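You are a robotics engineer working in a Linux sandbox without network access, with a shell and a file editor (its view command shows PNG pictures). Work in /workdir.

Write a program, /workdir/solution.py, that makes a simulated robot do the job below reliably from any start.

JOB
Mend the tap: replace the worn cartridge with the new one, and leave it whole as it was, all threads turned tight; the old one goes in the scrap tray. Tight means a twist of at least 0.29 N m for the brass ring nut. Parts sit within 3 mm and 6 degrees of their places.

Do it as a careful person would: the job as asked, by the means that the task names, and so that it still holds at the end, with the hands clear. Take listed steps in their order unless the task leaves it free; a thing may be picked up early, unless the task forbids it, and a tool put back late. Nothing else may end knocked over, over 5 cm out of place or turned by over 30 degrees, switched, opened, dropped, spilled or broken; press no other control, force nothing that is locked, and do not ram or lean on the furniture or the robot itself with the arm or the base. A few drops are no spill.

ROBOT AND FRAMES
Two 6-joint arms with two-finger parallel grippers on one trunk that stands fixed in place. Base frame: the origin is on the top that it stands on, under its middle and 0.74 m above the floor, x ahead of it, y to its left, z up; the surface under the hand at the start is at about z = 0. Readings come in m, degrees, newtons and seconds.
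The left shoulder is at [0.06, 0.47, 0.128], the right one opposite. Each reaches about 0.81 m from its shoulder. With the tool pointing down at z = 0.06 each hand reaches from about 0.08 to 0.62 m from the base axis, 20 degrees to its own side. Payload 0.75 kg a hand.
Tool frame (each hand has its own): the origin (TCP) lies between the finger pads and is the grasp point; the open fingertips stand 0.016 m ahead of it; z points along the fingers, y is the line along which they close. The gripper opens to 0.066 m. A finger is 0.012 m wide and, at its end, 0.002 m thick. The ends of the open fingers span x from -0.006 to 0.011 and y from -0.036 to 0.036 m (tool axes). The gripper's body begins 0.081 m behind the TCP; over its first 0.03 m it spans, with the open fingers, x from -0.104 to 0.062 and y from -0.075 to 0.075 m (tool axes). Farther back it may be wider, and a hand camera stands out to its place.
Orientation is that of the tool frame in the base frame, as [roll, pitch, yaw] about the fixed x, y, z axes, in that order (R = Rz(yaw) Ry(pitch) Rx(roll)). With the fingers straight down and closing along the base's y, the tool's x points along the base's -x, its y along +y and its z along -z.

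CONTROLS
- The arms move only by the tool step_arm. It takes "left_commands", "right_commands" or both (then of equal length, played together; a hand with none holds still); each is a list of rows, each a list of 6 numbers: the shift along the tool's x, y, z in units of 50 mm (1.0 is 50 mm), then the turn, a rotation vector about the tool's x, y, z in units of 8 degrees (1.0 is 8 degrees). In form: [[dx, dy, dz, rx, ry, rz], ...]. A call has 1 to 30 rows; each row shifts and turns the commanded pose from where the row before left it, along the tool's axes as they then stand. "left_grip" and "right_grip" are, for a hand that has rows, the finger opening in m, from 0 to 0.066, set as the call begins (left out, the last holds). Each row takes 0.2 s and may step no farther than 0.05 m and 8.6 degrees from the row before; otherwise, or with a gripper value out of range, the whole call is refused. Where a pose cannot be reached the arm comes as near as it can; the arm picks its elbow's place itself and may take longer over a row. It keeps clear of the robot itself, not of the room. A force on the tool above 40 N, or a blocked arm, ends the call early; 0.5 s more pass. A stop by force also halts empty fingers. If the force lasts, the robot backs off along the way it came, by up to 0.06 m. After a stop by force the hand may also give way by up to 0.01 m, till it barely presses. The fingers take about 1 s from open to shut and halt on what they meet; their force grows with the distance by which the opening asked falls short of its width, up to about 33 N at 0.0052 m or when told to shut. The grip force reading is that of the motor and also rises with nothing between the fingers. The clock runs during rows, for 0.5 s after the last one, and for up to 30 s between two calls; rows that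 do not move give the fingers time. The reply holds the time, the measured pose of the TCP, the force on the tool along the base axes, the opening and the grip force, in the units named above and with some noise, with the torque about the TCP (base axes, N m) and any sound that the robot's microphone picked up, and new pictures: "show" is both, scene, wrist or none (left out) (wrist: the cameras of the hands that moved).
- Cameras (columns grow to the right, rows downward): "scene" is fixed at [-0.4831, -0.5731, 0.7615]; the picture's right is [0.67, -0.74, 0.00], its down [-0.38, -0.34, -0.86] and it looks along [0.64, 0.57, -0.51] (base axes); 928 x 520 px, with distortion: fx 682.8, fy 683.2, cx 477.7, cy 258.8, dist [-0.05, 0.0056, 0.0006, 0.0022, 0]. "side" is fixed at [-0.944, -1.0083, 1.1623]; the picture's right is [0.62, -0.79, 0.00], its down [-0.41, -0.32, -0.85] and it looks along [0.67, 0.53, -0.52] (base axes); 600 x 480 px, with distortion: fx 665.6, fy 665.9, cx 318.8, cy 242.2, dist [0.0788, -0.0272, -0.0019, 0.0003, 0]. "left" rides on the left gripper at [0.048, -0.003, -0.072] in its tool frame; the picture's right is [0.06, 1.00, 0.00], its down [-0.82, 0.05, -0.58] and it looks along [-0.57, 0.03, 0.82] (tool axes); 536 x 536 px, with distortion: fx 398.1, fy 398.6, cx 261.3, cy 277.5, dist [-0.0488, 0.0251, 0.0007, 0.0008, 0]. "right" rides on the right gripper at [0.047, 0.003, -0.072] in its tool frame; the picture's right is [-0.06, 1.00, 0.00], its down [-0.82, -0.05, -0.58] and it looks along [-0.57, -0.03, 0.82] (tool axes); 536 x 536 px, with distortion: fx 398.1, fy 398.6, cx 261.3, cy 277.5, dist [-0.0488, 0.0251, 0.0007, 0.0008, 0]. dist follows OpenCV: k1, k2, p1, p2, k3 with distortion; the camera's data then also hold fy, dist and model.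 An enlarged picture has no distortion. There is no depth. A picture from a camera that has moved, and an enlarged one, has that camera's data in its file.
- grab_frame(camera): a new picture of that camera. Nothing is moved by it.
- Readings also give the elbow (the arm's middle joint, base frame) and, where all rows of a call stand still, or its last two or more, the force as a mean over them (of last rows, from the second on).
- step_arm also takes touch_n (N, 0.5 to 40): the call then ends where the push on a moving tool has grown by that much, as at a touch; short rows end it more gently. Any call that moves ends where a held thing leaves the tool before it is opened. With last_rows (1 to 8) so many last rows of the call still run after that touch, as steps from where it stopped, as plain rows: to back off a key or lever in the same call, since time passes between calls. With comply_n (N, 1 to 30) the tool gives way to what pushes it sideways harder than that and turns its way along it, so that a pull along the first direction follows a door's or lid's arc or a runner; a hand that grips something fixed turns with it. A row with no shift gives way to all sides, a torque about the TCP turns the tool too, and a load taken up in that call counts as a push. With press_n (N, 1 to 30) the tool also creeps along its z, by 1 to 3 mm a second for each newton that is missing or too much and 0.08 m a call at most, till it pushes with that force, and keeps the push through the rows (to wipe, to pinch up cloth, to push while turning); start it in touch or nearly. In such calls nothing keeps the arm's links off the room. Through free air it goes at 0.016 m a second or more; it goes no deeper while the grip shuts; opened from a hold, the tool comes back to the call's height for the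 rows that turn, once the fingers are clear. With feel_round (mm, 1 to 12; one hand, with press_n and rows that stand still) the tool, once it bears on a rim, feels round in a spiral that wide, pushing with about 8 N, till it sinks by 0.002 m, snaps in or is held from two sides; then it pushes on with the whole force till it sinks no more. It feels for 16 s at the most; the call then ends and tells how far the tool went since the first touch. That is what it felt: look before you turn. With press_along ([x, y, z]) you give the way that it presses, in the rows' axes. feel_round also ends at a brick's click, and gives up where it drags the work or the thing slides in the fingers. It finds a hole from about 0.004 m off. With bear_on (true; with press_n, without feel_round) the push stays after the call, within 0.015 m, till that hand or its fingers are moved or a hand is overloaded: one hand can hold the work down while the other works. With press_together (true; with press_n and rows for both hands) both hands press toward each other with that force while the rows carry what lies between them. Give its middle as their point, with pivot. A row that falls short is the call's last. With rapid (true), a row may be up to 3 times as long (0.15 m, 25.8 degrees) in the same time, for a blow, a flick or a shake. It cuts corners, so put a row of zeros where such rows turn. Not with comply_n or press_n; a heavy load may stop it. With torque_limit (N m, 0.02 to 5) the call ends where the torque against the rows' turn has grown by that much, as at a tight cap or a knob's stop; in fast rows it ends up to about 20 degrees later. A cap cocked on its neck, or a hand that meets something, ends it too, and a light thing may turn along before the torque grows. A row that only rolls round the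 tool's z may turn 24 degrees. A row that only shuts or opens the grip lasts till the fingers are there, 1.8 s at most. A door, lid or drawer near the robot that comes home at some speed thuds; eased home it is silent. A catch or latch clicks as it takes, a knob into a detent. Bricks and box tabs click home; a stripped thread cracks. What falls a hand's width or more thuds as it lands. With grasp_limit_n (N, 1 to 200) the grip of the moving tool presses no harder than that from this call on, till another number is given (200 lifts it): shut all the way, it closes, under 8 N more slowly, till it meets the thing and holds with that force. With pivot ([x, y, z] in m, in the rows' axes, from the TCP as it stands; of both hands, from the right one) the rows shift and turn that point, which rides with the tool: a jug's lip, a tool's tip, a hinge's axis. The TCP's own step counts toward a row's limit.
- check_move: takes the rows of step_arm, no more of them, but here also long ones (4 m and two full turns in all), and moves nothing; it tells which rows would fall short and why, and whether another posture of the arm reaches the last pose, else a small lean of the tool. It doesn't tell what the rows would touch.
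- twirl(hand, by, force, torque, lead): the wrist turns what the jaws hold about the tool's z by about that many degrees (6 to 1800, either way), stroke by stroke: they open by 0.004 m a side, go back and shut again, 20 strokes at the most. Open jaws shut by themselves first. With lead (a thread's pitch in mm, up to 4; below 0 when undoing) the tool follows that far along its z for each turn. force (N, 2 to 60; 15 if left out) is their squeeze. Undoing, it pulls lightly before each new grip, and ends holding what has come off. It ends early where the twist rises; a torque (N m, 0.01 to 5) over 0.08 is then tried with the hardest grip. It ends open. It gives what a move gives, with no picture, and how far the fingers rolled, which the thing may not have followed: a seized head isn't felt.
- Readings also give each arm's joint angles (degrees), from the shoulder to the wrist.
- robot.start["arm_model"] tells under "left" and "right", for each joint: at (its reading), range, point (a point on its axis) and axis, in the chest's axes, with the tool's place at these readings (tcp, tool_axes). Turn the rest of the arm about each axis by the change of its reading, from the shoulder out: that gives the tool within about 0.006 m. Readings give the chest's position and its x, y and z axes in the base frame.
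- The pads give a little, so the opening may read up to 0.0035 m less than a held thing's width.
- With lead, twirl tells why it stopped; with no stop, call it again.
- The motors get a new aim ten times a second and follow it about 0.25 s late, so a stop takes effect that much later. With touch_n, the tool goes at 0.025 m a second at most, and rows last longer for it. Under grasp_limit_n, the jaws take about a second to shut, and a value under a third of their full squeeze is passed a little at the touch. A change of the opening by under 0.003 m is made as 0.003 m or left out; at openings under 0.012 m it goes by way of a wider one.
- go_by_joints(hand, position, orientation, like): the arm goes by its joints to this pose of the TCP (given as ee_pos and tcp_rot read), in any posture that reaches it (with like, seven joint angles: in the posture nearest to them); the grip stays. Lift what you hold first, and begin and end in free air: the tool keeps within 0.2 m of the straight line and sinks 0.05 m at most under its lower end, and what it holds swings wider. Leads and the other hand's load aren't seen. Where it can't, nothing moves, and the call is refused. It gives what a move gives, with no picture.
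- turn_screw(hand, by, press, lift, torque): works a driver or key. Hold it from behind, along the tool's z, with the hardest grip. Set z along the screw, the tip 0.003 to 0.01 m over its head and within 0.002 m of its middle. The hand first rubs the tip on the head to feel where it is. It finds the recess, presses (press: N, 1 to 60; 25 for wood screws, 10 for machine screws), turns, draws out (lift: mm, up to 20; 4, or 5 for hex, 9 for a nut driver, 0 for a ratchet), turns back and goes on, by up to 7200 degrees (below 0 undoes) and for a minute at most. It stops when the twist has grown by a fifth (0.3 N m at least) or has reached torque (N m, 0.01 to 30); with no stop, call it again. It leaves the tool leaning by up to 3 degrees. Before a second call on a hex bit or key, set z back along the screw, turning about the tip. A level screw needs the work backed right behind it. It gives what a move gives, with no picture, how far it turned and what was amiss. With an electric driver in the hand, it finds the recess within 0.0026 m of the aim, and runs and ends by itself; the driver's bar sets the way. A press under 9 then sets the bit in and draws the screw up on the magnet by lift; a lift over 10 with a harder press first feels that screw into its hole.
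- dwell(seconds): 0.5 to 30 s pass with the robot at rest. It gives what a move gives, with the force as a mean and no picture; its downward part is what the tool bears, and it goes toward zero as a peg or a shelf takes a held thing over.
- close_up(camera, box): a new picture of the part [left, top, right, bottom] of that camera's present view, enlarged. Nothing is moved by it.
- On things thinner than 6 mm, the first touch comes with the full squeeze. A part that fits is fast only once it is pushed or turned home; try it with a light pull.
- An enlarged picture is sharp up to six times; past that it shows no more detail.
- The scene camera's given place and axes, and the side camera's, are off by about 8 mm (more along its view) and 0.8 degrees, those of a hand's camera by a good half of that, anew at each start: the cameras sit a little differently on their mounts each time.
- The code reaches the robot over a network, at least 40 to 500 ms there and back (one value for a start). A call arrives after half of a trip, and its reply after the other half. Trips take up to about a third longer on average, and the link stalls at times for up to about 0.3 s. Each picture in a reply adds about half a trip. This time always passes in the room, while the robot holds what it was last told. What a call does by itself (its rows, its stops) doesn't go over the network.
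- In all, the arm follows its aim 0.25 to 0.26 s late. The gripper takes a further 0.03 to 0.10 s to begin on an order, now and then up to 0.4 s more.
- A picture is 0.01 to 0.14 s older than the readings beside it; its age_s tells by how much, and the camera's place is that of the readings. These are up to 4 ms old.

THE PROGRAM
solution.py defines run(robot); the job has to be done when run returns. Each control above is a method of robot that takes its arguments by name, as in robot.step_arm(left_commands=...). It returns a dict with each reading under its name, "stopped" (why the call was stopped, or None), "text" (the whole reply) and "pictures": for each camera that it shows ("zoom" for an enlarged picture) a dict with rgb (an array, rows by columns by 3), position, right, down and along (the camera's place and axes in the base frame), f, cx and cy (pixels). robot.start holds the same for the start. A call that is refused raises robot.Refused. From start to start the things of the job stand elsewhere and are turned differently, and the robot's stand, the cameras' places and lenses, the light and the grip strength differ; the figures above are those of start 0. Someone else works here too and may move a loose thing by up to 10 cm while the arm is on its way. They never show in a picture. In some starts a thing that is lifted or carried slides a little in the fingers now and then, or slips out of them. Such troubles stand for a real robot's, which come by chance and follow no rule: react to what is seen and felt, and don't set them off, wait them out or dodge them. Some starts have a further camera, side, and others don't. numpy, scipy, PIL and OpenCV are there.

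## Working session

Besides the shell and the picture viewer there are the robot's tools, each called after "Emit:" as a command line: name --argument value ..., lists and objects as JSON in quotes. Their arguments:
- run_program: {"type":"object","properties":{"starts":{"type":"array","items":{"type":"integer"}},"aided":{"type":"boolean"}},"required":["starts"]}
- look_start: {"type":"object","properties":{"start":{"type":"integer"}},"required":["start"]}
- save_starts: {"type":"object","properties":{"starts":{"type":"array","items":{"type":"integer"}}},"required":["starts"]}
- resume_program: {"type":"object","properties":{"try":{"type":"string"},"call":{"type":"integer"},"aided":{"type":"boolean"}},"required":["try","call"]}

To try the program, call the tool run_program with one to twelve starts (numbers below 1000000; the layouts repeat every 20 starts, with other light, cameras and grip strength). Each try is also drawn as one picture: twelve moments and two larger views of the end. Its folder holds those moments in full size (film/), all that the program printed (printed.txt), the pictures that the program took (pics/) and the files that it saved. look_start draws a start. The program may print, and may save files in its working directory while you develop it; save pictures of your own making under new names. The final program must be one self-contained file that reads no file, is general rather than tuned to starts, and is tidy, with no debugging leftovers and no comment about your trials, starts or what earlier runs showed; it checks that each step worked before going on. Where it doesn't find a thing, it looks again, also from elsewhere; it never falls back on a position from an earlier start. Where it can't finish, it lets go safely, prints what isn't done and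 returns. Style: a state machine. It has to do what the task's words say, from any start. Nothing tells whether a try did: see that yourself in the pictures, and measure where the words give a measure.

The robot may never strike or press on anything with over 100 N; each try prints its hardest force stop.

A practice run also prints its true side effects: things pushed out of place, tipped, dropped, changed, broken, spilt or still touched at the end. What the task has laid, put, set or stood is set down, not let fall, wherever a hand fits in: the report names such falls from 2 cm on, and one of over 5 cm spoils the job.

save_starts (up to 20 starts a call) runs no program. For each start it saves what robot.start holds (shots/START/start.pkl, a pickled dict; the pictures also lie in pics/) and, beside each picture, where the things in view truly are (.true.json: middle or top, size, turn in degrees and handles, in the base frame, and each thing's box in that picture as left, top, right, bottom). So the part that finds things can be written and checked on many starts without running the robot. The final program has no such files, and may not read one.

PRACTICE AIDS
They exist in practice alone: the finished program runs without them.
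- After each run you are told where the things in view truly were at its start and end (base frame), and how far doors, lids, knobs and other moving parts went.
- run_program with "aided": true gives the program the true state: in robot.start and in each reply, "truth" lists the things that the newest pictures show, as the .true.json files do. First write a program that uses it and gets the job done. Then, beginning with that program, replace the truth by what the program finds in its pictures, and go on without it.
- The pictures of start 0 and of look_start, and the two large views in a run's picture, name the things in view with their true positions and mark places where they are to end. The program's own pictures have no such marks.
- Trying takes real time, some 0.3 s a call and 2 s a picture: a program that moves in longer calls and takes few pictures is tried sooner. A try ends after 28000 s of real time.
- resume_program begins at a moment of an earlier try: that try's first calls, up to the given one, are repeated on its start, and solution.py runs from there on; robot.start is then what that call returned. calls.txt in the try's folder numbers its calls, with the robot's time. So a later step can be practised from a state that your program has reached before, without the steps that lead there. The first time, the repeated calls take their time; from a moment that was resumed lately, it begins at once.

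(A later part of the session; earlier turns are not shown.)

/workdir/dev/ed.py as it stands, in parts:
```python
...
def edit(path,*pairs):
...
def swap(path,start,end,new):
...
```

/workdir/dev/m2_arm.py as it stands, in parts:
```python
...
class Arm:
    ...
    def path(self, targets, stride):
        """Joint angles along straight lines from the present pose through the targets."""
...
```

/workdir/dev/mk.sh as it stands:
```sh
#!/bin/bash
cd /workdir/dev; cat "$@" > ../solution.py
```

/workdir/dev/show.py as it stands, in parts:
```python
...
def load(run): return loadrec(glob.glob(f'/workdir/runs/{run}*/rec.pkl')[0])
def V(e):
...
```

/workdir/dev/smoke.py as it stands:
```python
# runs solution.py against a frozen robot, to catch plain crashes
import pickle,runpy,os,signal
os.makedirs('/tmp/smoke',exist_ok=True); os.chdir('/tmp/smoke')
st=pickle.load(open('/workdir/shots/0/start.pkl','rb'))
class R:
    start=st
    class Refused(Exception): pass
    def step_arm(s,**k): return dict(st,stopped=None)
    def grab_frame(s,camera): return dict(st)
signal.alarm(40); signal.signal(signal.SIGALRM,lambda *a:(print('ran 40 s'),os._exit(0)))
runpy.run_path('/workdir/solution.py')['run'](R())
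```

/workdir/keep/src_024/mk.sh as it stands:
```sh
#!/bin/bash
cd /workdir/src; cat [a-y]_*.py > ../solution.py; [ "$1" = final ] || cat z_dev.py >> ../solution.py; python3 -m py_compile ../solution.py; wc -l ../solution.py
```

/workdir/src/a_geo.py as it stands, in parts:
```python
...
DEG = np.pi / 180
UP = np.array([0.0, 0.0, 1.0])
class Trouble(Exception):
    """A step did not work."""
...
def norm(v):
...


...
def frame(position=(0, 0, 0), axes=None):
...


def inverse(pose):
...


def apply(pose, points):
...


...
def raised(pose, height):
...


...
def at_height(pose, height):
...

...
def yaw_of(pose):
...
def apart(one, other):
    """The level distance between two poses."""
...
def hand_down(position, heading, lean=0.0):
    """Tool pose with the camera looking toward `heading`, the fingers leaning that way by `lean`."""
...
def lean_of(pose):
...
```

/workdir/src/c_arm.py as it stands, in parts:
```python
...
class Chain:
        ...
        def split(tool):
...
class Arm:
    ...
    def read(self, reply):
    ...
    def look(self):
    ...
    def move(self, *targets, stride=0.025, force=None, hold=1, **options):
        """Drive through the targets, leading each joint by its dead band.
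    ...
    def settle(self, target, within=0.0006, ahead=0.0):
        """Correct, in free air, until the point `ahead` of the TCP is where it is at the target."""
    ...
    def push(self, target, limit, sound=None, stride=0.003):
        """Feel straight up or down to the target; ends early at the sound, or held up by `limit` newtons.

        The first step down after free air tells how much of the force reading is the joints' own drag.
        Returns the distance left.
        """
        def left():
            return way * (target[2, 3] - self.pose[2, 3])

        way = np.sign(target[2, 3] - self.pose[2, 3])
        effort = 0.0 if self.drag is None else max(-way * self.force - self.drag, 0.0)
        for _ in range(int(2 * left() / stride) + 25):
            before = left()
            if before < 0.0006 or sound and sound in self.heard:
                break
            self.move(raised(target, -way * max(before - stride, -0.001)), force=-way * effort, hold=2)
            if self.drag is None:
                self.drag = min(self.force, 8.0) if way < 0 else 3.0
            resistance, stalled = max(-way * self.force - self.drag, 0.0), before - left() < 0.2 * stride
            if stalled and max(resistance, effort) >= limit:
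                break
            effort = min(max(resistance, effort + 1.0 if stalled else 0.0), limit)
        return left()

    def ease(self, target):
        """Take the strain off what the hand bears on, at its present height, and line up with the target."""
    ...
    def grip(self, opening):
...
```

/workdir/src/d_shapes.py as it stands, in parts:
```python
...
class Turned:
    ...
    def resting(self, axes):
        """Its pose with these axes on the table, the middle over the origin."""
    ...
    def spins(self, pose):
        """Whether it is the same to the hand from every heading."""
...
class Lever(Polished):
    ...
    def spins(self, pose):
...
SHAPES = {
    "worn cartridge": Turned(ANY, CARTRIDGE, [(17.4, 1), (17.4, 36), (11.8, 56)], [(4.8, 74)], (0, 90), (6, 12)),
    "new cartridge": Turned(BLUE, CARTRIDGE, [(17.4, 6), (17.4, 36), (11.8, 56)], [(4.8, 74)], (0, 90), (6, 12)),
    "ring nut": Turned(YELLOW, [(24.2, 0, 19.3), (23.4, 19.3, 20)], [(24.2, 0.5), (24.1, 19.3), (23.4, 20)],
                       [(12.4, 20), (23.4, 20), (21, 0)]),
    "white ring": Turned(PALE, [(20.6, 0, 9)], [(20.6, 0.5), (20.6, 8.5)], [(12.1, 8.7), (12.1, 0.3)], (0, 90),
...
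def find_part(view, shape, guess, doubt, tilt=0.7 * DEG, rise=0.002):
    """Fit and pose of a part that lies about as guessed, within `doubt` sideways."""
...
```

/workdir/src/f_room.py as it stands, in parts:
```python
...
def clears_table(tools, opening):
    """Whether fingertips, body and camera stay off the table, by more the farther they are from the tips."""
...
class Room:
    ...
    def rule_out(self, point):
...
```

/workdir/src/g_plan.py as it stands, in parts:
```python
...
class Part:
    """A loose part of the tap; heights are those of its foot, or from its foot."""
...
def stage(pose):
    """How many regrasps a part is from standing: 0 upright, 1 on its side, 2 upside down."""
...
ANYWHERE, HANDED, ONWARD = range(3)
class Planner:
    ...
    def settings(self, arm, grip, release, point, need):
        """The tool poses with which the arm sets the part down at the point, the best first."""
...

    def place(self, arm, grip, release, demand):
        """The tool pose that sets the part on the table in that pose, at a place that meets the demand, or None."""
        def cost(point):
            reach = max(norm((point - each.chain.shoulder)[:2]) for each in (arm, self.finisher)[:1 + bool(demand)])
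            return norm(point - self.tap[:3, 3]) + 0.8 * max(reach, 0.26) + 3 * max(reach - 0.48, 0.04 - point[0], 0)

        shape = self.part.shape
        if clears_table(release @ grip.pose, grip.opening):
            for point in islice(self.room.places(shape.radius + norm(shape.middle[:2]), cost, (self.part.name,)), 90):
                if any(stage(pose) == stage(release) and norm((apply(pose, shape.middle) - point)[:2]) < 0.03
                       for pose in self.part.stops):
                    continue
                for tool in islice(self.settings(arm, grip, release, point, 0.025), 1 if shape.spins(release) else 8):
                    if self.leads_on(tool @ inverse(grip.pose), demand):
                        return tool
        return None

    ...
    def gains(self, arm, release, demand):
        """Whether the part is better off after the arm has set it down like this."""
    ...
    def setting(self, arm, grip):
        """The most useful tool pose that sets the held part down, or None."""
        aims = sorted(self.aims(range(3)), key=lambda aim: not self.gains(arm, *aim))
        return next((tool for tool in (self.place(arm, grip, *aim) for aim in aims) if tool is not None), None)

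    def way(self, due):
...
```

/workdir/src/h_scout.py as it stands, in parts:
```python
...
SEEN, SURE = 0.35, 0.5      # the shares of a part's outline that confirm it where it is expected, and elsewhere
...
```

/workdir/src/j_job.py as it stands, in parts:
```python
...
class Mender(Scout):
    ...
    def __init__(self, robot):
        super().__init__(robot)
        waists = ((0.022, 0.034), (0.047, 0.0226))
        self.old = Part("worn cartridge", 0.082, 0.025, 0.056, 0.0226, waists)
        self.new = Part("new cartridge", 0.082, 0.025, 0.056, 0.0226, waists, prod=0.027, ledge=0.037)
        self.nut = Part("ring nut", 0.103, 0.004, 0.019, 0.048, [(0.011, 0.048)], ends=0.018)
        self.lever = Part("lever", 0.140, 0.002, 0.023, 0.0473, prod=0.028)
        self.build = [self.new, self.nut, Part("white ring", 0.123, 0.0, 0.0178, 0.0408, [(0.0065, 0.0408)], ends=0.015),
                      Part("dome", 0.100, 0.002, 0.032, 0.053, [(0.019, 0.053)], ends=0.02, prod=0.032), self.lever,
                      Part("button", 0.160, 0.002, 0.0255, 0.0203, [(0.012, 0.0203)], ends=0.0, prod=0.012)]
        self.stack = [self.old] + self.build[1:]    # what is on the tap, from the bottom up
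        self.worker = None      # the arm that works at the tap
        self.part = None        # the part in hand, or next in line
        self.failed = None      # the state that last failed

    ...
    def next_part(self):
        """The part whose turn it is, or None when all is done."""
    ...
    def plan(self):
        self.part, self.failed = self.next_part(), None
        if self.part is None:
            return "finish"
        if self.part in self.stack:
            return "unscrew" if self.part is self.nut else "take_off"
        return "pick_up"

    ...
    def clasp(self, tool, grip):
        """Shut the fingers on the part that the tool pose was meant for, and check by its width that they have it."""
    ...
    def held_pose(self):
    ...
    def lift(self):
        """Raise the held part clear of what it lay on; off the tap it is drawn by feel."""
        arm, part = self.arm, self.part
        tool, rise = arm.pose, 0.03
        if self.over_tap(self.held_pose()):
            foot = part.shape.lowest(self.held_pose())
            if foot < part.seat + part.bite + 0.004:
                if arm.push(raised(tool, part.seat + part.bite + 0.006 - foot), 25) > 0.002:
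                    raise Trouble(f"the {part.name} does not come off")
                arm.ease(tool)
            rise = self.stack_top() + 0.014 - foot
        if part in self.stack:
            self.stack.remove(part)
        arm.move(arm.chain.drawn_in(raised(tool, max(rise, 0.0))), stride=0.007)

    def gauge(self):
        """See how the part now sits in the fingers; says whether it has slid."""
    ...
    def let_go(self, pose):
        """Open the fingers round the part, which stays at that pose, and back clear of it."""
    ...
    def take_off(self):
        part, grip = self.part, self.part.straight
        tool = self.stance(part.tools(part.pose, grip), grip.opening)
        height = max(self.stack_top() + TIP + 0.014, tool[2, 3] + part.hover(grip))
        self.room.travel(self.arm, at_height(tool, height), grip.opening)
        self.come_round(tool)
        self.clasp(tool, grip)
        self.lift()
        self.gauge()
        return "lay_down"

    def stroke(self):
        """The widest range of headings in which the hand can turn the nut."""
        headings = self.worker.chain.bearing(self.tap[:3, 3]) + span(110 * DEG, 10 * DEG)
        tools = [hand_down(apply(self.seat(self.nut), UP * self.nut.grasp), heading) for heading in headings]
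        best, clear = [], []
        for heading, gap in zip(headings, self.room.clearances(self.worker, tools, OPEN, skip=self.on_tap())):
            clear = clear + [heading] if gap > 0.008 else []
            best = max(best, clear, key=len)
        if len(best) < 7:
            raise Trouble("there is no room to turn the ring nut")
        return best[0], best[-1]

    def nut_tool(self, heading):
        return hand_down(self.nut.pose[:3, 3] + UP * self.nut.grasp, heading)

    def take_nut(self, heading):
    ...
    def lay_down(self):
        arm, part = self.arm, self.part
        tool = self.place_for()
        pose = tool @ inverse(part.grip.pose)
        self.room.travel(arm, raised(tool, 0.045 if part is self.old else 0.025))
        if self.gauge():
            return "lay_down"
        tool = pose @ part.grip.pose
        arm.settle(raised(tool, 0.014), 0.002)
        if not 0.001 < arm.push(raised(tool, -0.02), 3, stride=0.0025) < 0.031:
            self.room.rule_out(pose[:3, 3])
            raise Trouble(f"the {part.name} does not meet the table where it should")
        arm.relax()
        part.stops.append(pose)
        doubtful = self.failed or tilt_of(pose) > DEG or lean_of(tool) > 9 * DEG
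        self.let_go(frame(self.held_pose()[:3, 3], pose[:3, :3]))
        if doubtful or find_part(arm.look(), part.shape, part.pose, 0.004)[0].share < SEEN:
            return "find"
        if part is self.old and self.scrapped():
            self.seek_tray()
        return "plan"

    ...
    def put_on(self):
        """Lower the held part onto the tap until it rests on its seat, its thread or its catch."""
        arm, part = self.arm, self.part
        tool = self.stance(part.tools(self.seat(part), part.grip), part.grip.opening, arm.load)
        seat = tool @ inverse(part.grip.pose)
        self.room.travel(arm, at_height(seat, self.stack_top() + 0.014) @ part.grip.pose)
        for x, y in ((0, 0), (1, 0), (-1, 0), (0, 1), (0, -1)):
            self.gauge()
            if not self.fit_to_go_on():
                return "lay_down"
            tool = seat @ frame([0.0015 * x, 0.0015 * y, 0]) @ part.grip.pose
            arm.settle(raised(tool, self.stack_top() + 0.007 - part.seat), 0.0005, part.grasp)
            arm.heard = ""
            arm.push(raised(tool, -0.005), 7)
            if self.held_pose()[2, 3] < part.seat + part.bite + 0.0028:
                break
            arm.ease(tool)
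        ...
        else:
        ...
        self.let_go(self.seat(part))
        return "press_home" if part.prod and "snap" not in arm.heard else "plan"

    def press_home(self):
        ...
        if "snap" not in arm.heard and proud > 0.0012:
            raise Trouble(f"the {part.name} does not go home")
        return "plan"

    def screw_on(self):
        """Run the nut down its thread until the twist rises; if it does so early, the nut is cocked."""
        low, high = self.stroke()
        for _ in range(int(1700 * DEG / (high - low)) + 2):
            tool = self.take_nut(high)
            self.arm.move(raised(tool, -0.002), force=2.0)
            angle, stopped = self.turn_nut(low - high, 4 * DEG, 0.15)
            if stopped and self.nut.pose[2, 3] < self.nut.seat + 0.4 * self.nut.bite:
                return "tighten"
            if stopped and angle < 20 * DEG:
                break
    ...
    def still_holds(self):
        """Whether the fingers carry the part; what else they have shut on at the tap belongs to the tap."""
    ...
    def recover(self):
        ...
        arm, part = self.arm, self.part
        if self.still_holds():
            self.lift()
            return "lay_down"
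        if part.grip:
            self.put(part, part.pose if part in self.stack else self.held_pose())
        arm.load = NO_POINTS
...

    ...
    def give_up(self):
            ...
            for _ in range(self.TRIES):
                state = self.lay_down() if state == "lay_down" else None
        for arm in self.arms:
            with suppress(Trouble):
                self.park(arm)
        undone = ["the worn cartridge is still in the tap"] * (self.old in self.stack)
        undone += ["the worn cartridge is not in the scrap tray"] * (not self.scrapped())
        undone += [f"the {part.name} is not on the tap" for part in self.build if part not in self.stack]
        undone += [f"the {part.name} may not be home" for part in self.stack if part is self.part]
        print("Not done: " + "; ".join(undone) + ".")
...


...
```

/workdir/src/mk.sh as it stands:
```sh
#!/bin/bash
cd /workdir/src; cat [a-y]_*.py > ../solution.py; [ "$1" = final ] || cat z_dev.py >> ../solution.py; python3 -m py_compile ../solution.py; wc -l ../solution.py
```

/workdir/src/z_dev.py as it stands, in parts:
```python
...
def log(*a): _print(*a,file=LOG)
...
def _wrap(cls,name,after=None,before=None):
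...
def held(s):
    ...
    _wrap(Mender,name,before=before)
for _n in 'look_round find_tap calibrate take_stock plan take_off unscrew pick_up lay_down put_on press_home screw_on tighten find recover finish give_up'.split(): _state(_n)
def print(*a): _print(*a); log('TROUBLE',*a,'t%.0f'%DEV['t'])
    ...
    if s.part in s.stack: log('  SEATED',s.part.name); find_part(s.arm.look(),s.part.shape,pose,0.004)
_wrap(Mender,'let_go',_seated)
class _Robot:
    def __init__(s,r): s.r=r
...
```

```bash
cd /workdir; awk '$0 ~ /14[2-9]\./' runs/026_start10/calls.txt | cut -c1-260 | head; head -3 runs/026_start10/calls.txt | cut -c1-200; for r in runs/026_start{4,6,8,11,15,16}; do sed -n '/== take_off button/,/push to/p' $r/log.txt | grep -E "step|heard" | head -4| cut -c1-100; echo; done
```

```text
78 142.2 s step_arm
79 142.9 s step_arm
80 144.9 s step_arm
81 146.1 s step_arm
82 147.2 s step_arm
83 148.4 s step_arm
84 149.6 s step_arm
1 2.0 s step_arm
2 2.1 s grab_frame
3 2.2 s grab_frame
    ! t201 None ['heard: pop']
      step [  0.1  -0.1 187.6] tilt[0.4 0.1] hd-60 load -0.0 F -3.6 w20.5
      step [  0.3  -0.3 192.7] tilt[ 0.4 -0. ] hd-60 load -0.6 F -2.4 w20.5

    ! t150 None ['heard: pop']
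      step [  0.2   0.3 189.4] tilt[0.1 0.1] hd-60 load -0.0 F -3.0 w20.4
      step [  1.1   0.1 192.2] tilt[0.3 0.2] hd-60 load -0.0 F -2.5 w20.4
      step [  0.9   0.5 194.8] tilt[0.4 0.1] hd-60 load -0.0 F -2.8 w20.4

    ! t196 None ['heard: pop']
      step [  0.1  -0.1 188. ] tilt[0.1 0.3] hd75 load -0.0 F -6.3 w20.4
      step [  0.3   0.2 193.6] tilt[0.1 0.6] hd75 load -3.3 F -3.1 w20.4

    ! t147 None ['heard: pop']
      step [ -0.3   1.  189.5] tilt[-0.1  0.3] hd-60 load -0.0 F -2.4 w20.5
      step [ -0.5   0.2 192.2] tilt[-0.3  0.2] hd-60 load -0.0 F -3.5 w20.5
      step [ -0.3   0.6 195. ] tilt[-0.2  0.2] hd-60 load -0.5 F -3.4 w20.5

    ! t165 None ['heard: pop']
      step [  0.2   0.2 192.8] tilt[-0.4 -0.4] hd-60 load -0.0 F -2.9 w20.6
      step [  0.4   0.1 197. ] tilt[-0.3 -0.4] hd-60 load -0.0 F -3.3 w20.6

    ! t148 None ['heard: pop']
      step [  0.1  -0.3 187.8] tilt[ 0.3 -0.1] hd-90 load -0.0 F -3.0 w20.5
      step [ -0.1  -0.8 188.8] tilt[ 0.3 -0.2] hd-90 load -0.0 F -3.0 w20.5
      step [ -0.1  -0.6 190.4] tilt[ 0.3 -0.1] hd-90 load -0.0 F -2.9 w20.5
```

```bash
cd /workdir; mkdir -p keep/src_026; cp src/* keep/src_026/; cat > solution.py <<'E'
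def show(r):
    T={t['name']:t for t in r.get('truth',[])}
    print(r['time'],r['left_ee_pos'],r['left_ft_force'],[l for l in r['text'].split('\n') if l.startswith('heard')],[(n[:9],T[n]['foot_top_z'][0]) for n in T if 'lever' in n or 'button' in n])
def run(robot):
    show(robot.step_arm(left_commands=[[0]*6],show='wrist'))
    show(robot.step_arm(left_commands=[[0,0,-0.3,0,0,0],[0]*6],show='wrist'))
    show(robot.step_arm(left_commands=[[0,0,-0.3,0,0,0],[0]*6],show='wrist'))
E
```

```text
(no output)
```

Emit:
resume_program --try "026_start10" --call 80 --aided true

```text
start 10: the program ran to its end; ended at 148 s after 3 calls; force stops 0; side effects: hk index is still touched; picture: runs/027_start10/film.png
truly, at the start (base frame, m): new cartridge middle [0.101, -0.023, 0.038], turned 1.0 degrees; chrome dome middle [0.07, 0.15, 0.12], turned -90.0 degrees; tap lever middle [0.033, 0.15, 0.157], turned -90.0 degrees; red index button middle [0.07, 0.15, 0.168], turned -90.0 degrees; scrap tray top [0.119, -0.186, 0.004], turned -54.0 degrees; tap leaflet middle [0.29, 0.335, 0.133], turned -101.0 degrees
truly, at the end (base frame, m): new cartridge middle [0.101, -0.023, 0.038], turned 1.0 degrees; chrome dome middle [0.07, 0.15, 0.12], turned -90.0 degrees; tap lever middle [0.033, 0.15, 0.157], turned -90.0 degrees; red index button middle [0.07, 0.151, 0.193], turned -90.0 degrees; scrap tray top [0.119, -0.186, 0.004], turned -54.0 degrees; tap leaflet middle [0.29, 0.335, 0.133], turned -101.0 degrees; scrap tray middle [0.119, -0.186, 0.015], turned -54.0 degrees
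145.7 [0.0729, 0.1527, 0.1856] [-0.6, 0.3, 0.0] [] [('tap lever', 0.14), ('red index', 0.16)]
146.7 [0.073, 0.1542, 0.1957] [-0.9, -1.1, -3.6] ['heard: pop'] [('tap lever', 0.14), ('red index', 0.17)]
147.7 [0.0728, 0.1529, 0.2107] [-0.8, -0.3, -2.1] [] [('tap lever', 0.14), ('red index', 0.185)]
```

```bash
cd /workdir; grep -h -A1 SEATED runs/026*/log.txt | grep -v '^--' | paste - - | sed 's/  */ /g' | cut -c1-150 | sort -k2,2 -s | awk '{print}' | cut -d'[' -f1-4; python3 - <<'E'
import re,glob,numpy as np
res=[]
for f in glob.glob('runs/02[0-6]*/log.txt'):
    L=open(f).read().split('\n'); steps=[]; st=''
    for l in L:
        if l.startswith('=='): st=l
        m=re.match(r'\s+step \[(.*?)\].*load (\S+) F (\S+)',l)
        if m: steps.append((float(m[1].split()[2]),float(m[2]),float(m[3])))
        elif 'push to' in l:
            if 'lay_down' in st or 'put_on' in st:
                if len(steps)>2 and '18,' not in l:
                    d=min(steps[0][2],8)
                    free=[b[2]-d for a,b,c in zip(steps,steps[1:],steps[2:]) if b[0]-c[0]>1.5]
                    if free: res.append((max(free),st,f))
            steps=[]
        elif 'settle' in l or 'grip' in l: steps=[]
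res.sort(reverse=True); print(len(res)); [print(r) for r in res[:8]]
E
```

```text
 SEATED button	 part#90 0.53 d [ 0.9 -1. 3.7] [ 0. 0. -0.] at [ 0.9 -1. 163.7] tilt
 SEATED button	 part#97 0.50 d [ 1.5 -1.3 2.8] [ 0. 0. -0.2] at [ 1.5 -1.3 162.8] tilt
 SEATED button	 part#97 0.82 d [ 0. -0.2 0. ] [0. 0. 0.1] at [ 0. -0.2 160. ] tilt
 SEATED button	 part#90 0.53 d [ 1. -1.1 3.9] [0. 0. 0.] at [ 1. -1.1 163.9] tilt
 SEATED button	 part#92 0.84 d [0.5 0.3 0.3] [0. 0. 0.2] at [ 0.5 0.3 160.3] tilt
 SEATED dome	 part#78 0.90 d [ 0.2 -0.1 0.7] [0. 0. 1.] at [ 0.2 -0.1 100.7] tilt
 SEATED dome	 part#87 0.90 d [ 0.7 -0.4 0.3] [ 0. 0. -0.5] at [ 0.7 -0.4 100.3] tilt
 SEATED dome	 part#87 0.84 d [ 0.4 -0.2 0.4] [0. 0. 0.2] at [ 0.4 -0.2 100.4] tilt
 SEATED dome	 part#80 0.88 d [0.5 0. 0.5] [ 0. 0. -0.] at [ 0.5 0. 100.5] tilt
 SEATED dome	 part#82 0.88 d [0.3 0.2 0.3] [0. 0. 0.3] at [ 0.3 0.2 100.3] tilt
 SEATED lever	 part#85 0.76 d [-0.1 0.2 0.8] [ 0. 0. -0.2] at [ -0.1 0.2 140.8] tilt
 SEATED lever	 part#92 0.76 d [0. 0.2 0.1] [ 0. 0. -0.8] at [ 0. 0.2 140.1] tilt
 SEATED lever	 part#92 0.70 d [-0.1 -0. -1.8] [ 0. 0. -0.4] at [ -0.1 -0. 138.2] tilt
 SEATED lever	 part#85 0.69 d [-0. 0.2 0.9] [ 0. 0. -1.2] at [ -0. 0.2 140.9] tilt
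 SEATED lever	 part#87 0.70 d [ 0.3 0.3 -0.3] [ 0. 0. -0.6] at [ 0.3 0.3 139.7] tilt
 SEATED new cartridge	 part#63 0.82 d [-0.3 1. 1.2] [0. 0. 0.3] at [-0.3 1. 83.2] tilt
 SEATED new cartridge	 part#72 0.79 d [-0.3 0.8 0.3] [0. 0. 0.6] at [-0.3 0.8 82.3] tilt
 SEATED new cartridge	 part#72 0.79 d [-0.7 1.1 0.6] [0. 0. 0.7] at [-0.7 1.1 82.6] tilt
 SEATED new cartridge	 part#64 0.75 d [-0.2 1.1 1. ] [0. 0. 0.7] at [-0.2 1.1 83. ] tilt
 SEATED new cartridge	 part#67 0.78 d [ 0.1 -0.3 0.8] [0. 0. 0.2] at [ 0.1 -0.3 82.8] tilt
 SEATED ring nut	 part#68 0.65 d [ 0.5 -0.1 -0.3] [ 0. 0. -0.4] at [ 0.5 -0.1 102.7] tilt
 SEATED ring nut	 part#77 0.66 d [ 1.2 -0.3 -1.1] [ 0. 0. -0.4] at [ 1.2 -0.3 101.9] tilt
 SEATED ring nut	 part#77 0.67 d [ 0.8 -0.5 -0.6] [ 0. 0. -0.6] at [ 0.8 -0.5 102.4] tilt
 SEATED ring nut	 part#69 0.62 d [ 1. 0.1 -0.8] [0. 0. 0.1] at [ 1. 0.1 102.2] tilt
 SEATED ring nut	 part#72 0.62 d [ 0.3 0.6 -0.6] [0. 0. 0.6] at [ 0.3 0.6 102.4] tilt
 SEATED white ring	 part#73 0.63 d [-0.3 0.5 0.5] [0. 0. 0.8] at [ -0.3 0.5 123.5] tilt
 SEATED white ring	 part#82 0.63 d [-0.1 0.4 -0.1] [0. 0. 0.3] at [ -0.1 0.4 122.9] tilt
 SEATED white ring	 part#82 0.66 d [-0.3 0.5 0.2] [0. 0. 0.8] at [ -0.3 0.5 123.2] tilt
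 SEATED white ring	 part#74 0.69 d [0.3 0.1 0.3] [ 0. 0. -0.5] at [ 0.3 0.1 123.3] tilt
 SEATED white ring	 part#77 0.61 d [-0.1 -0.2 0.6] [0. 0. 0.2] at [ -0.1 -0.2 123.6] tilt
246
(11.0, '== put_on new cartridge t663 cpu24', 'runs/021_start1/log.txt')
(10.399999999999999, '== put_on new cartridge t616 cpu25', 'runs/023_start12/log.txt')
(10.3, '== put_on new cartridge t585 cpu23', 'runs/026_start11/log.txt')
(10.200000000000001, '== put_on new cartridge t881 cpu28', 'runs/026_start4/log.txt')
(9.4, '== put_on lever t1404 cpu180', 'runs/020_start7/log.txt')
(9.4, '== put_on button t1238 cpu31', 'runs/023_start9/log.txt')
(8.5, '== put_on new cartridge t577 cpu24', 'runs/023_start5/log.txt')
(8.299999999999999, '== put_on new cartridge t831 cpu176', 'runs/020_start7/log.txt')
```

```bash
cd /workdir; cat dev/ed.py; PYTHONPATH=/workdir/dev python3 - <<'E'
from ed import *
edit('c_arm.py',
'''            if stalled and max(resistance, effort) >= limit:
''','''            if stalled and max(resistance, effort) >= limit or resistance > limit + 11:
''')
edit('g_plan.py',
'''    def place(self, arm, grip, release, demand):
        """The tool pose that sets the part on the table in that pose, at a place that meets the demand, or None."""
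''','''    def place(self, arm, grip, release, demand, need=0.025):
        """The tool pose that sets the part on the table in that pose, at a place that meets the demand, or None.

        The tips of fingers that point down may reach the table a little before the part does.
        """
''',
'''        shape = self.part.shape
        if clears_table(release @ grip.pose, grip.opening):
''','''        shape, tool = self.part.shape, release @ grip.pose
        if clears_table(raised(tool, 0.01 if lean_of(tool) < 25 * DEG else 0.0), grip.opening):
''',
'''                if any(stage(pose) == stage(release) and norm((apply(pose, shape.middle) - point)[:2]) < 0.03
                       for pose in self.part.stops):
                    continue
                for tool in islice(self.settings(arm, grip, release, point, 0.025), 1 if shape.spins(release) else 8):
''','''                if any(stage(pose) == stage(release) and norm((apply(pose, shape.middle) - point)[:2]) < 0.03
                       for pose in self.part.stops):
                    continue
                for tool in islice(self.settings(arm, grip, release, point, need), 1 if shape.spins(release) else 8):
''',
'''        """The most useful tool pose that sets the held part down, or None."""
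        aims = sorted(self.aims(range(3)), key=lambda aim: not self.gains(arm, *aim))
        return next((tool for tool in (self.place(arm, grip, *aim) for aim in aims) if tool is not None), None)
''','''        """The most useful tool pose that sets the held part down, or None; the last resort is to leave it as held."""
        aims = sorted(self.aims(range(3)), key=lambda aim: not self.gains(arm, *aim))
        aims.append((self.part.shape.resting((hand_down(0, 0) @ inverse(grip.pose))[:3, :3]), ANYWHERE))
        tools = (self.place(arm, grip, *aim, need) for aim in aims for need in (0.025, 0.012))
        return next((tool for tool in tools if tool is not None), None)
''')
edit('j_job.py',
'''        self.build = [self.new, self.nut, Part("white ring", 0.123, 0.0, 0.0178, 0.0408, [(0.0065, 0.0408)], ends=0.015),
                      Part("dome", 0.100, 0.002, 0.032, 0.053, [(0.019, 0.053)], ends=0.02, prod=0.032), self.lever,
                      Part("button", 0.160, 0.002, 0.0255, 0.0203, [(0.012, 0.0203)], ends=0.0, prod=0.012)]
''','''        self.button = Part("button", 0.160, 0.002, 0.0255, 0.0203, [(0.012, 0.0203)], ends=0.0, prod=0.012)
        ring = Part("white ring", 0.123, 0.0, 0.0178, 0.0408, [(0.0065, 0.0408)], ends=0.015)
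        dome = Part("dome", 0.100, 0.002, 0.032, 0.053, [(0.019, 0.053)], ends=0.02, prod=0.032)
        self.build = [self.new, self.nut, ring, dome, self.lever, self.button]
''',
'''        self.part, self.failed = self.next_part(), None
        if self.part is None:
            return "finish"
''','''        last, self.part, self.failed = self.part, self.next_part(), None
        if self.part is None:
            return "finish"
        if self.part is not last:
            self.part.stops.clear()
''',
'''        """Raise the held part clear of what it lay on; off the tap it is drawn by feel."""
''','''        """Raise the held part clear of what it lay on; off the tap it is drawn briskly, lest its catch takes again."""
''',
'''- foot), 25) > 0.002:''','''- foot), 25, stride=0.009) > 0.002:''',
'''        self.clasp(tool, grip)
        self.lift()
        self.gauge()
        return "lay_down"

    def stroke(self):
''','''        self.clasp(tool, grip)
        self.lift()
        if part is self.button and self.lever_came_along():
            self.arm.push(raised(tool, -0.005), 18, "snap")
            self.arm.ease(tool)
            self.stack.append(part)
            raise Trouble("the lever comes off with the button")
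        self.gauge()
        return "lay_down"

    def lever_came_along(self):
        """Whether the lever shows under the lifted button rather than on its seat."""
        view, seat = self.arm.look(), self.seat(self.lever)
        seated, along = (find_part(view, self.lever.shape, raised(seat, rise), 0.003)[0].share
                         for rise in (0.0, self.held_pose()[2, 3] - self.button.seat))
        self.arm.heard = ""
        return along > max(seated, SEEN) + 0.1

    def stroke(self):
''',
'''            self.room.rule_out(pose[:3, 3])
            raise Trouble(f"the {part.name} does not meet''','''            raise Trouble(f"the {part.name} does not meet''',
'''        self.let_go(frame(self.held_pose()[:3, 3], pose[:3, :3]))
''','''        self.let_go(frame(np.minimum(self.held_pose()[:3, 3], [1, 1, pose[2, 3] + 0.002]), pose[:3, :3]))
''',
'''        return "press_home" if part.prod and "snap" not in arm.heard else "plan"
''','''        return "press_home" if part.prod and "snap" not in arm.heard else "inspect"
''',
'''            raise Trouble(f"the {part.name} does not go home")
        return "plan"
''','''            raise Trouble(f"the {part.name} does not go home")
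        return "inspect"

    def inspect(self):
        """See that the part is on its seat and turned as it was."""
        part, seat = self.part, self.seat(self.part)
        fit, pose = find_part(self.arm.look(), part.shape, seat, 0.006)
        askew = part is self.lever and abs(yaw_of(inverse(seat) @ pose)) > 4 * DEG
        if fit.share < SEEN or apart(pose, seat) > 0.005 or askew:
            self.stack.remove(part)
            raise Trouble(f"the {part.name} does not show on its seat")
        return "plan"
''',
'''        if self.still_holds():
            self.lift()
''','''        if self.still_holds():
            if self.failed == "lay_down" and arm.pose[2, 3] < 0.1:
                self.room.rule_out(self.held_pose()[:3, 3])
            self.lift()
''',
'''                state = self.lay_down() if state == "lay_down" else None
        for arm in self.arms:
''','''                state = self.lay_down() if state == "lay_down" else None
        if self.part and self.part.grip:
            with suppress(Trouble):
                self.arm.push(at_height(self.arm.pose, 0.0), 3, stride=0.005)
            with suppress(Trouble):
                self.let_go(self.held_pose())
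        for arm in self.arms:
''')
edit('z_dev.py',"press_home screw_on","press_home inspect screw_on",'''_wrap(Mender,'let_go',_seated)
''','')
E
src/mk.sh; python3 dev/smoke.py 2>&1 | tail -3; cat dev/tl.py dev/tplan.py | head -70
```

```text
import os
def edit(path,*pairs):
    path=os.path.join('/workdir/src',path); s=open(path).read()
    for a,b in zip(pairs[::2],pairs[1::2]):
        if s.count(a)!=1: print('!!',s.count(a),'x',repr(a[:70])); continue
        s=s.replace(a,b)
    open(path,'w').write(s)
def swap(path,start,end,new):
    path=os.path.join('/workdir/src',path); s=open(path).read(); a=s.index(start); b=s.index(end,a+1) if end else len(s)
    open(path,'w').write(s[:a]+new+s[b:])
2350 ../solution.py
import numpy as np, cv2, pickle, json, glob
from scipy.spatial.transform import Rotation as Rot
np.set_printoptions(precision=4, suppress=True, linewidth=170)
def loadpic(base):
    p=json.load(open(base+'.json')); p['rgb']=cv2.imread(base+'.png')[:,:,::-1].copy(); return p
def loadrec(path):
    d=pickle.load(open(path,'rb'))
    for e in d:
        for p in e['pics'].values():
            if 'png' in p: p['rgb']=cv2.imdecode(p.pop('png'),1)[:,:,::-1].copy()
    return d
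def ray(p,uv):
    K=np.array([[p['f'],0,p['cx']],[0,p.get('fy',p['f']),p['cy']],[0,0,1]])
    n=cv2.undistortPoints(np.array(uv,float).reshape(-1,1,2),K,np.array(p.get('dist',[0]*5),float)).reshape(-1,2)
    return n[:,:1]*np.array(p['right'])+n[:,1:]*np.array(p['down'])+np.array(p['along'])
def onz(p,uv,z):
    r=ray(p,uv); o=np.array(p['position']); return o+r*((z-o[2])/r[:,2:])
# offline planner test: tplan.py nominal|fall layouts...
import sys,glob,time,pickle,json
for f in sorted(glob.glob('/workdir/src/[a-y]_*.py')): exec(open(f).read())
np.set_printoptions(precision=0, suppress=True, linewidth=200)
def truth(k):
    T={}
    for f in glob.glob(f'/workdir/shots/{k}/pics/*.true.json'):
        for t in json.load(open(f))['things']: T.setdefault(t['name'],{}).update(t)
    return T
def fake_move(arm,*targets,grip=None,**k):
    for p in arm.chain.course([arm.pose,*targets],0.04): arm.q=arm.joints_for(p,arm.q)
    assert norm(step_of(inverse(arm.pose)@targets[-1]))<1e-3,'IK'
    lim=arm.chain.limits
    if ((arm.q<lim[:,0])|(arm.q>lim[:,1])).any(): print('   LIMIT',arm.q/DEG)
    if grip is not None: arm.width=grip
Arm.move=fake_move
def setup(k):
    st=pickle.load(open(f'/workdir/shots/{k}/start.pkl','rb')); M=Mender(type('R',(),dict(start=st))); T=truth(k)
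    tap=upright(np.r_[T['chrome dome']['centre'][:2],0],(T['chrome dome']['yaw']+90)*DEG)
    M.survey=type('S',(),dict(tap=tap)); M.place_tap()
    L=T['tap leaflet']; M.room.set_leaflet(upright(np.r_[L['centre'][:2],0],(L['yaw']+90)*DEG))
    t=T.get('scrap tray',dict(top=[0.2,-0.25],yaw=0)); M.tray=upright(np.r_[t['top'][:2],0],t['yaw']*DEG); M.room.set_tray(M.tray)
    V=[View(p) for p in st['pictures'].values()]
    M.room.chart(V,tap); M.put(M.new,upright(np.r_[T['new cartridge']['centre'][:2],0]))
    M.worker=M.nearest(tap[:3,3]+[0,1e-4,0]); M.arm=M.worker
    for a in M.arms: M.park(a)
    M.seek_tray=lambda:None
    return M
def hold(M,tool,grip):
    p=M.part; fake_move(M.arm,tool); p.grip=p.taken=grip; M.arm.load=p.load(grip); M.arm.width=grip.width; M.room.solids.pop(p.name,None)
    foot=p.shape.lowest(M.held_pose()); rise=M.stack_top()+.014-foot if M.over_tap(M.held_pose()) else .03
    if p in M.stack: M.stack.remove(p)
    fake_move(M.arm,M.arm.chain.drawn_in(raised(tool,rise)))
def lay(M):
    p,arm=M.part,M.arm; tool=M.place_for(); pose=tool@inverse(p.grip.pose)
    M.room.travel(arm,raised(tool,0.045 if p is M.old else .025)); fake_move(arm,tool); g=p.grip; arm.width=g.opening; arm.load=NO_POINTS
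    p.stops.append(pose); t=tilt_of(pose); rest=min(p.shape.rests(),key=lambda a:abs(tilt_of(a)-t)+(0.5 if tilt_of(a)>t+.02 else 0))
    if abs(tilt_of(rest)-t)>DEG:
        ax=unit(np.cross(UP,pose[:3,2])); A=turn(ax*(tilt_of(rest)-t))@pose[:3,:3]
        pose=frame(apply(pose,p.shape.middle)*[1,1,0])@p.shape.resting(A)
    M.put(p,pose); fake_move(arm,backed(tool,p.hover(g)))
    return '>%s%s t%.0f l%.0f'%(arm.hand[0],pose[:2,3]*100,t/DEG,lean_of(tool)/DEG)
def pick(M):
    p=M.part; arm,grip,tool=M.planner().way(due=p is M.next_part())
    M.room.travel(M.use(arm),backed(tool,p.hover(grip)+.02),grip.opening); hold(M,tool,grip)
    return '<%s l%.0f'%(arm.hand[0],lean_of(tool)/DEG)
def step(M):
    p=M.part=M.next_part()
    if p in M.stack:
        if p is M.nut: lo,hi=M.stroke(); tool=M.nut_tool(hi); M.use(M.worker); s='stroke%.0f '%((hi-lo)/DEG)
        else: tool=M.stance(p.tools(p.pose,p.straight),p.straight.opening); s=''
        M.room.travel(M.arm,at_height(tool,max(M.stack_top()+TIP+.014,tool[2,3]+p.hover(p.straight))),p.straight.opening); hold(M,tool,p.straight)
        return s+lay(M)
```

```bash
cd /workdir; PYTHONPATH=/workdir/dev python3 - <<'E'
from ed import *
edit('j_job.py','''        self.arm.heard = ""
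        return along''','''        return along''','''            self.arm.push(raised(tool, -0.005), 18, "snap")
''','''            self.arm.heard = ""
            self.arm.push(raised(tool, -0.005), 18, "snap")
''')
E
cat > /tmp/t.py <<'E'
import sys; sys.path.insert(0,'/workdir/dev')
from show import *
for f in sorted(glob.glob('/workdir/runs/02[3-6]*/rec.pkl')):
    R=pickle.load(open(f,'rb'))
    for e in R:
        if e['state']=='take_off' and e['part']=='button' and e.get('grip') is not None:
            p=e['pics']['p']; p['rgb']=cv2.imdecode(p['png'],1)[:,:,::-1].copy()
            v=V(e); seat=e['tap']@frame(UP*.14); rise=(e['tool']@inverse(e['grip']))[2,3]-.16
            print(f[14:26],'%.3f'%rise,['%.2f'%find_part(v,SHAPES['lever'],raised(seat,r),.003)[0].share for r in (0,rise)])
E
python3 /tmp/t.py; src/mk.sh; python3 dev/smoke.py | tail -3; timeout 500 python3 dev/tplan.py nominal 10 16 | cut -c1-300
```

```text
023_start10/ 0.021 ['0.52', '0.33']
023_start11/ 0.021 ['0.54', '0.31']
023_start12/ 0.021 ['0.63', '0.37']
023_start13/ 0.021 ['0.64', '0.36']
023_start14/ 0.018 ['0.27', '0.29']
023_start5/r 0.020 ['0.61', '0.30']
023_start8/r 0.025 ['0.64', '0.25']
023_start9/r 0.019 ['0.60', '0.40']
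024_start20/ 0.019 ['0.34', '0.37']
024_start20/ 0.051 ['0.76', '0.06']
024_start21/ 0.021 ['0.59', '0.37']
024_start21/ 0.054 ['0.77', '0.16']
024_start22/ 0.022 ['0.62', '0.28']
024_start22/ 0.055 ['0.76', '0.26']
024_start28/ 0.023 ['0.60', '0.29']
024_start28/ 0.054 ['0.84', '0.14']
024_start30/ 0.019 ['0.56', '0.34']
024_start30/ 0.052 ['0.58', '0.17']
024_start31/ 0.021 ['0.61', '0.33']
024_start31/ 0.055 ['0.87', '0.09']
024_start34/ 0.021 ['0.63', '0.32']
024_start34/ 0.051 ['0.79', '0.12']
026_start10/ 0.020 ['0.37', '0.50']
026_start11/ 0.021 ['0.56', '0.35']
026_start15/ 0.022 ['0.58', '0.26']
026_start16/ 0.020 ['0.62', '0.35']
026_start4/r 0.022 ['0.60', '0.32']
026_start6/r 0.021 ['0.63', '0.28']
026_start8/r 0.024 ['0.65', '0.22']
2350 ../solution.py
10 left 3s butt:>l[ 7. 28.] leve:>l[20.  1.] dome:>l[ 0. 28.] whit:>l[17. 62.] ring:stroke220 >l[23. 67.] worn:>l[17. -6.] worn:<r>r[ 12. -19.] new :<lON ring:<lON whit:<lON dome:<lON leve:<lON butt:<lON
16 left 3s butt:>l[13. 26.] leve:>l[-3. 32.] dome:>l[ 6. 28.] whit:>l[22. 59.] ring:stroke220 >l[20. 67.] worn:>l[16.  0.] worn:<r>r[ 12. -14.] new :<lON ring:<lON whit:<lON dome:<lON leve:<lON butt:<lON
```

```bash
cd /workdir; PYTHONPATH=/workdir/dev python3 - <<'E'
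from ed import *
swap('j_job.py','        if part is self.button and self.lever_came_along():','    def stroke(self):','''        if part is self.button:
            self.leave_lever(tool)
        self.gauge()
        return "lay_down"

    def leave_lever(self, tool):
        """See that the lever has not come along with the button, taken at that tool pose; if it has, put both back."""
        arm, seat = self.arm, self.seat(self.lever)
        arm.move(raised(tool, 0.05), stride=0.01)
        view = arm.look()
        seated, along = (find_part(view, self.lever.shape, raised(seat, rise), 0.003)[0].share
                         for rise in (0.0, arm.pose[2, 3] - tool[2, 3]))
        if along > max(seated, SEEN):
            arm.settle(raised(tool, 0.022))
            arm.heard = ""
            arm.push(raised(tool, -0.005), 18, "snap")
            arm.ease(tool)
            self.stack.append(self.button)
            raise Trouble("the lever comes off with the button")

''')
E
src/mk.sh; python3 dev/smoke.py | tail -3
```

```text
2354 ../solution.py
```

Emit:
run_program --starts '[10,16,17,18,19,23,25]' --aided true

```text
start 10: the program ran to its end; ended at 963 s after 520 calls; force stops 1, the hardest at 40 N; side effects: none; picture: runs/028_start10/film.png
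truly, at the start (base frame, m): new cartridge middle [0.101, -0.023, 0.038], turned 1.0 degrees; chrome dome middle [0.07, 0.15, 0.12], turned -90.0 degrees; tap lever middle [0.033, 0.15, 0.157], turned -90.0 degrees; red index button middle [0.07, 0.15, 0.168], turned -90.0 degrees; scrap tray top [0.119, -0.186, 0.004], turned -54.0 degrees; tap leaflet middle [0.29, 0.335, 0.133], turned -101.0 degrees
truly, at the end (base frame, m): new cartridge middle [0.101, -0.023, 0.038], turned 1.0 degrees; brass ring nut middle [0.038, 0.669, 0.01], turned -5.0 degrees; chrome dome middle [-0.002, 0.292, 0.02], turned -150.0 degrees; tap lever middle [0.198, 0.019, 0.017], turned -136.0 degrees; red index button middle [0.068, 0.283, 0.008], turned -45.0 degrees; worn cartridge middle [0.307, 0.001, 0.038], turned 180.0 degrees; scrap tray top [0.119, -0.186, 0.004], turned -54.0 degrees; tap leaflet middle [0.29, 0.335, 0.133], turned -101.0 degrees
lay_down: the worn cartridge does not meet the table where it should
find: no clear way for the left hand
find: no clear way for the left hand
find: no clear way for the left hand
pick_up: the fingers do not have the worn cartridge
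find: the right arm was stopped: stopped in row 12 (right hand): the force on the tool passed its limit at 40 N (the readings are from after the stop); the commanded pose is now the measured one
Not done: the worn cartridge is not in the scrap tray; the new cartridge is not on the tap; the ring nut is not on the tap; the white ring is not on the tap; the dome is not on the tap; the lever is not on the tap; the button is not on the tap.

start 16: the program ran to its end; ended at 1332 s after 869 calls; force stops 1, the hardest at 42 N; side effects: none; picture: runs/028_start16/film.png
truly, at the start (base frame, m): new cartridge middle [0.088, 0.007, 0.038], turned 142.0 degrees; chrome dome middle [0.07, 0.15, 0.12], turned -90.0 degrees; tap lever middle [0.033, 0.15, 0.157], turned -90.0 degrees; red index button middle [0.07, 0.15, 0.168], turned -90.0 degrees; scrap tray top [0.12, -0.144, 0.004], turned -83.0 degrees; tap leaflet middle [0.311, 0.277, 0.133], turned -80.0 degrees
truly, at the end (base frame, m): new cartridge middle [0.07, 0.149, 0.12], turned 50.0 degrees; chrome dome middle [0.07, 0.15, 0.12], turned -90.0 degrees; tap lever middle [0.033, 0.151, 0.157], turned -92.0 degrees; red index button middle [0.07, 0.15, 0.168], turned 45.0 degrees; worn cartridge middle [0.118, -0.147, 0.042], turned -105.0 degrees; scrap tray top [0.12, -0.144, 0.004], turned -83.0 degrees; tap leaflet middle [0.311, 0.277, 0.133], turned -80.0 degrees
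press_home: the left arm was stopped: stopped in row 3 (left hand): the force on the tool passed its limit at 42 N (the readings are from after the stop); the commanded pose is now the measured one
The tap is mended and the worn cartridge is in the scrap tray.

start 17: the program ran to its end; ended at 1474 s after 978 calls; force stops 1, the hardest at 40 N; side effects: none; picture: runs/028_start17/film.png
truly, at the start (base frame, m): new cartridge middle [0.21, 0.066, 0.038], turned 82.0 degrees; chrome dome middle [0.32, 0.1, 0.12], turned -90.0 degrees; tap lever middle [0.283, 0.1, 0.157], turned -90.0 degrees; red index button middle [0.32, 0.1, 0.168], turned -90.0 degrees; scrap tray top [0.183, -0.075, 0.004], turned -118.0 degrees; scrap tray middle [0.183, -0.075, 0.015], turned -118.0 degrees; tap leaflet middle [0.546, 0.356, 0.133], turned -89.0 degrees
truly, at the end (base frame, m): new cartridge middle [0.32, 0.1, 0.12], turned 85.0 degrees; chrome dome middle [0.32, 0.1, 0.12], turned -94.0 degrees; tap lever middle [0.283, 0.101, 0.157], turned -91.0 degrees; red index button middle [0.32, 0.1, 0.168], turned -91.0 degrees; worn cartridge middle [0.176, -0.091, 0.042], turned -137.0 degrees; scrap tray top [0.183, -0.075, 0.004], turned -118.0 degrees; tap leaflet middle [0.546, 0.356, 0.133], turned -89.0 degrees
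lay_down: the left arm was stopped: stopped in row 6 (left hand): the held thing left the tool; the commanded pose is now the measured one
press_home: the left arm was stopped: stopped in row 3 (left hand): the force on the tool passed its limit at 40 N (the readings are from after the stop); the commanded pose is now the measured one
The tap is mended and the worn cartridge is in the scrap tray.

start 18: the program ran to its end; ended at 1436 s after 740 calls; force stops 0; side effects: none; picture: runs/028_start18/film.png
truly, at the start (base frame, m): new cartridge middle [0.133, -0.033, 0.038], turned 149.0 degrees; chrome dome middle [0.22, 0.05, 0.12], turned -90.0 degrees; tap lever middle [0.183, 0.05, 0.157], turned -90.0 degrees; red index button middle [0.22, 0.05, 0.168], turned -90.0 degrees; scrap tray top [0.183, -0.265, 0.004], turned -82.0 degrees; scrap tray middle [0.183, -0.265, 0.015], turned -82.0 degrees; tap leaflet middle [0.526, 0.266, 0.133], turned -102.0 degrees
truly, at the end (base frame, m): new cartridge middle [0.22, 0.05, 0.12], turned 170.0 degrees; chrome dome middle [0.22, 0.05, 0.12], turned -75.0 degrees; tap lever middle [0.183, 0.05, 0.157], turned -90.0 degrees; red index button middle [0.22, 0.05, 0.168], turned -89.0 degrees; worn cartridge middle [0.183, -0.265, 0.042], turned 46.0 degrees; scrap tray top [0.183, -0.265, 0.004], turned -82.0 degrees; scrap tray middle [0.183, -0.265, 0.015], turned -82.0 degrees; tap leaflet middle [0.526, 0.266, 0.133], turned -102.0 degrees
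take_off: the lever comes off with the button
The tap is mended and the worn cartridge is in the scrap tray.

start 19: the program ran to its end; ended at 1350 s after 881 calls; force stops 0; side effects: none; picture: runs/028_start19/film.png
truly, at the start (base frame, m): new cartridge middle [0.235, 0.031, 0.038], turned 77.0 degrees; chrome dome middle [0.32, 0.1, 0.12], turned -90.0 degrees; tap lever middle [0.283, 0.1, 0.157], turned -90.0 degrees; red index button middle [0.32, 0.1, 0.168], turned -90.0 degrees; scrap tray top [0.376, -0.16, 0.004], turned -68.0 degrees; scrap tray middle [0.376, -0.16, 0.015], turned -68.0 degrees; tap leaflet middle [0.472, 0.461, 0.133], turned -73.0 degrees
truly, at the end (base frame, m): new cartridge middle [0.32, 0.1, 0.12], turned 106.0 degrees; chrome dome middle [0.32, 0.1, 0.12], turned -93.0 degrees; tap lever middle [0.283, 0.1, 0.157], turned -91.0 degrees; red index button middle [0.32, 0.1, 0.168], turned -90.0 degrees; worn cartridge middle [0.384, -0.158, 0.042], turned -150.0 degrees; scrap tray top [0.376, -0.16, 0.004], turned -68.0 degrees; tap leaflet middle [0.472, 0.461, 0.133], turned -73.0 degrees
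The tap is mended and the worn cartridge is in the scrap tray.

start 23: the program ran to its end; ended at 1250 s after 777 calls; force stops 0; side effects: none; picture: runs/028_start23/film.png
truly, at the start (base frame, m): new cartridge middle [0.271, -0.081, 0.038], turned 117.0 degrees; chrome dome middle [0.27, 0.05, 0.12], turned -90.0 degrees; tap lever middle [0.233, 0.05, 0.157], turned -90.0 degrees; red index button middle [0.27, 0.05, 0.168], turned -90.0 degrees; scrap tray top [0.141, -0.13, 0.004], turned -79.0 degrees; scrap tray middle [0.141, -0.13, 0.015], turned -79.0 degrees; tap leaflet middle [0.502, 0.395, 0.133], turned -89.0 degrees
truly, at the end (base frame, m): new cartridge middle [0.27, 0.05, 0.12], turned 39.0 degrees; chrome dome middle [0.27, 0.05, 0.12], turned -123.0 degrees; tap lever middle [0.233, 0.049, 0.157], turned -89.0 degrees; red index button middle [0.27, 0.05, 0.168], turned -91.0 degrees; worn cartridge middle [0.141, -0.132, 0.042], turned 30.0 degrees; scrap tray top [0.141, -0.13, 0.004], turned -79.0 degrees; tap leaflet middle [0.502, 0.395, 0.133], turned -89.0 degrees
The tap is mended and the worn cartridge is in the scrap tray.

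start 25: the program ran to its end; ended at 1142 s after 738 calls; force stops 0; side effects: none; picture: runs/028_start25/film.png
truly, at the start (base frame, m): new cartridge middle [0.134, 0.126, 0.038], turned -129.0 degrees; chrome dome middle [0.27, 0.15, 0.12], turned -90.0 degrees; tap lever middle [0.233, 0.15, 0.157], turned -90.0 degrees; red index button middle [0.27, 0.15, 0.168], turned -90.0 degrees; scrap tray top [0.342, -0.087, 0.004], turned -85.0 degrees; tap leaflet middle [0.467, 0.474, 0.133], turned -96.0 degrees
truly, at the end (base frame, m): new cartridge middle [0.27, 0.151, 0.12], turned -40.0 degrees; chrome dome middle [0.27, 0.15, 0.12], turned -94.0 degrees; tap lever middle [0.233, 0.152, 0.157], turned -92.0 degrees; red index button middle [0.27, 0.15, 0.168], turned -75.0 degrees; worn cartridge middle [0.34, -0.092, 0.042], turned -118.0 degrees; scrap tray top [0.342, -0.087, 0.004], turned -85.0 degrees; tap leaflet middle [0.467, 0.474, 0.133], turned -96.0 degrees
The tap is mended and the worn cartridge is in the scrap tray.
```

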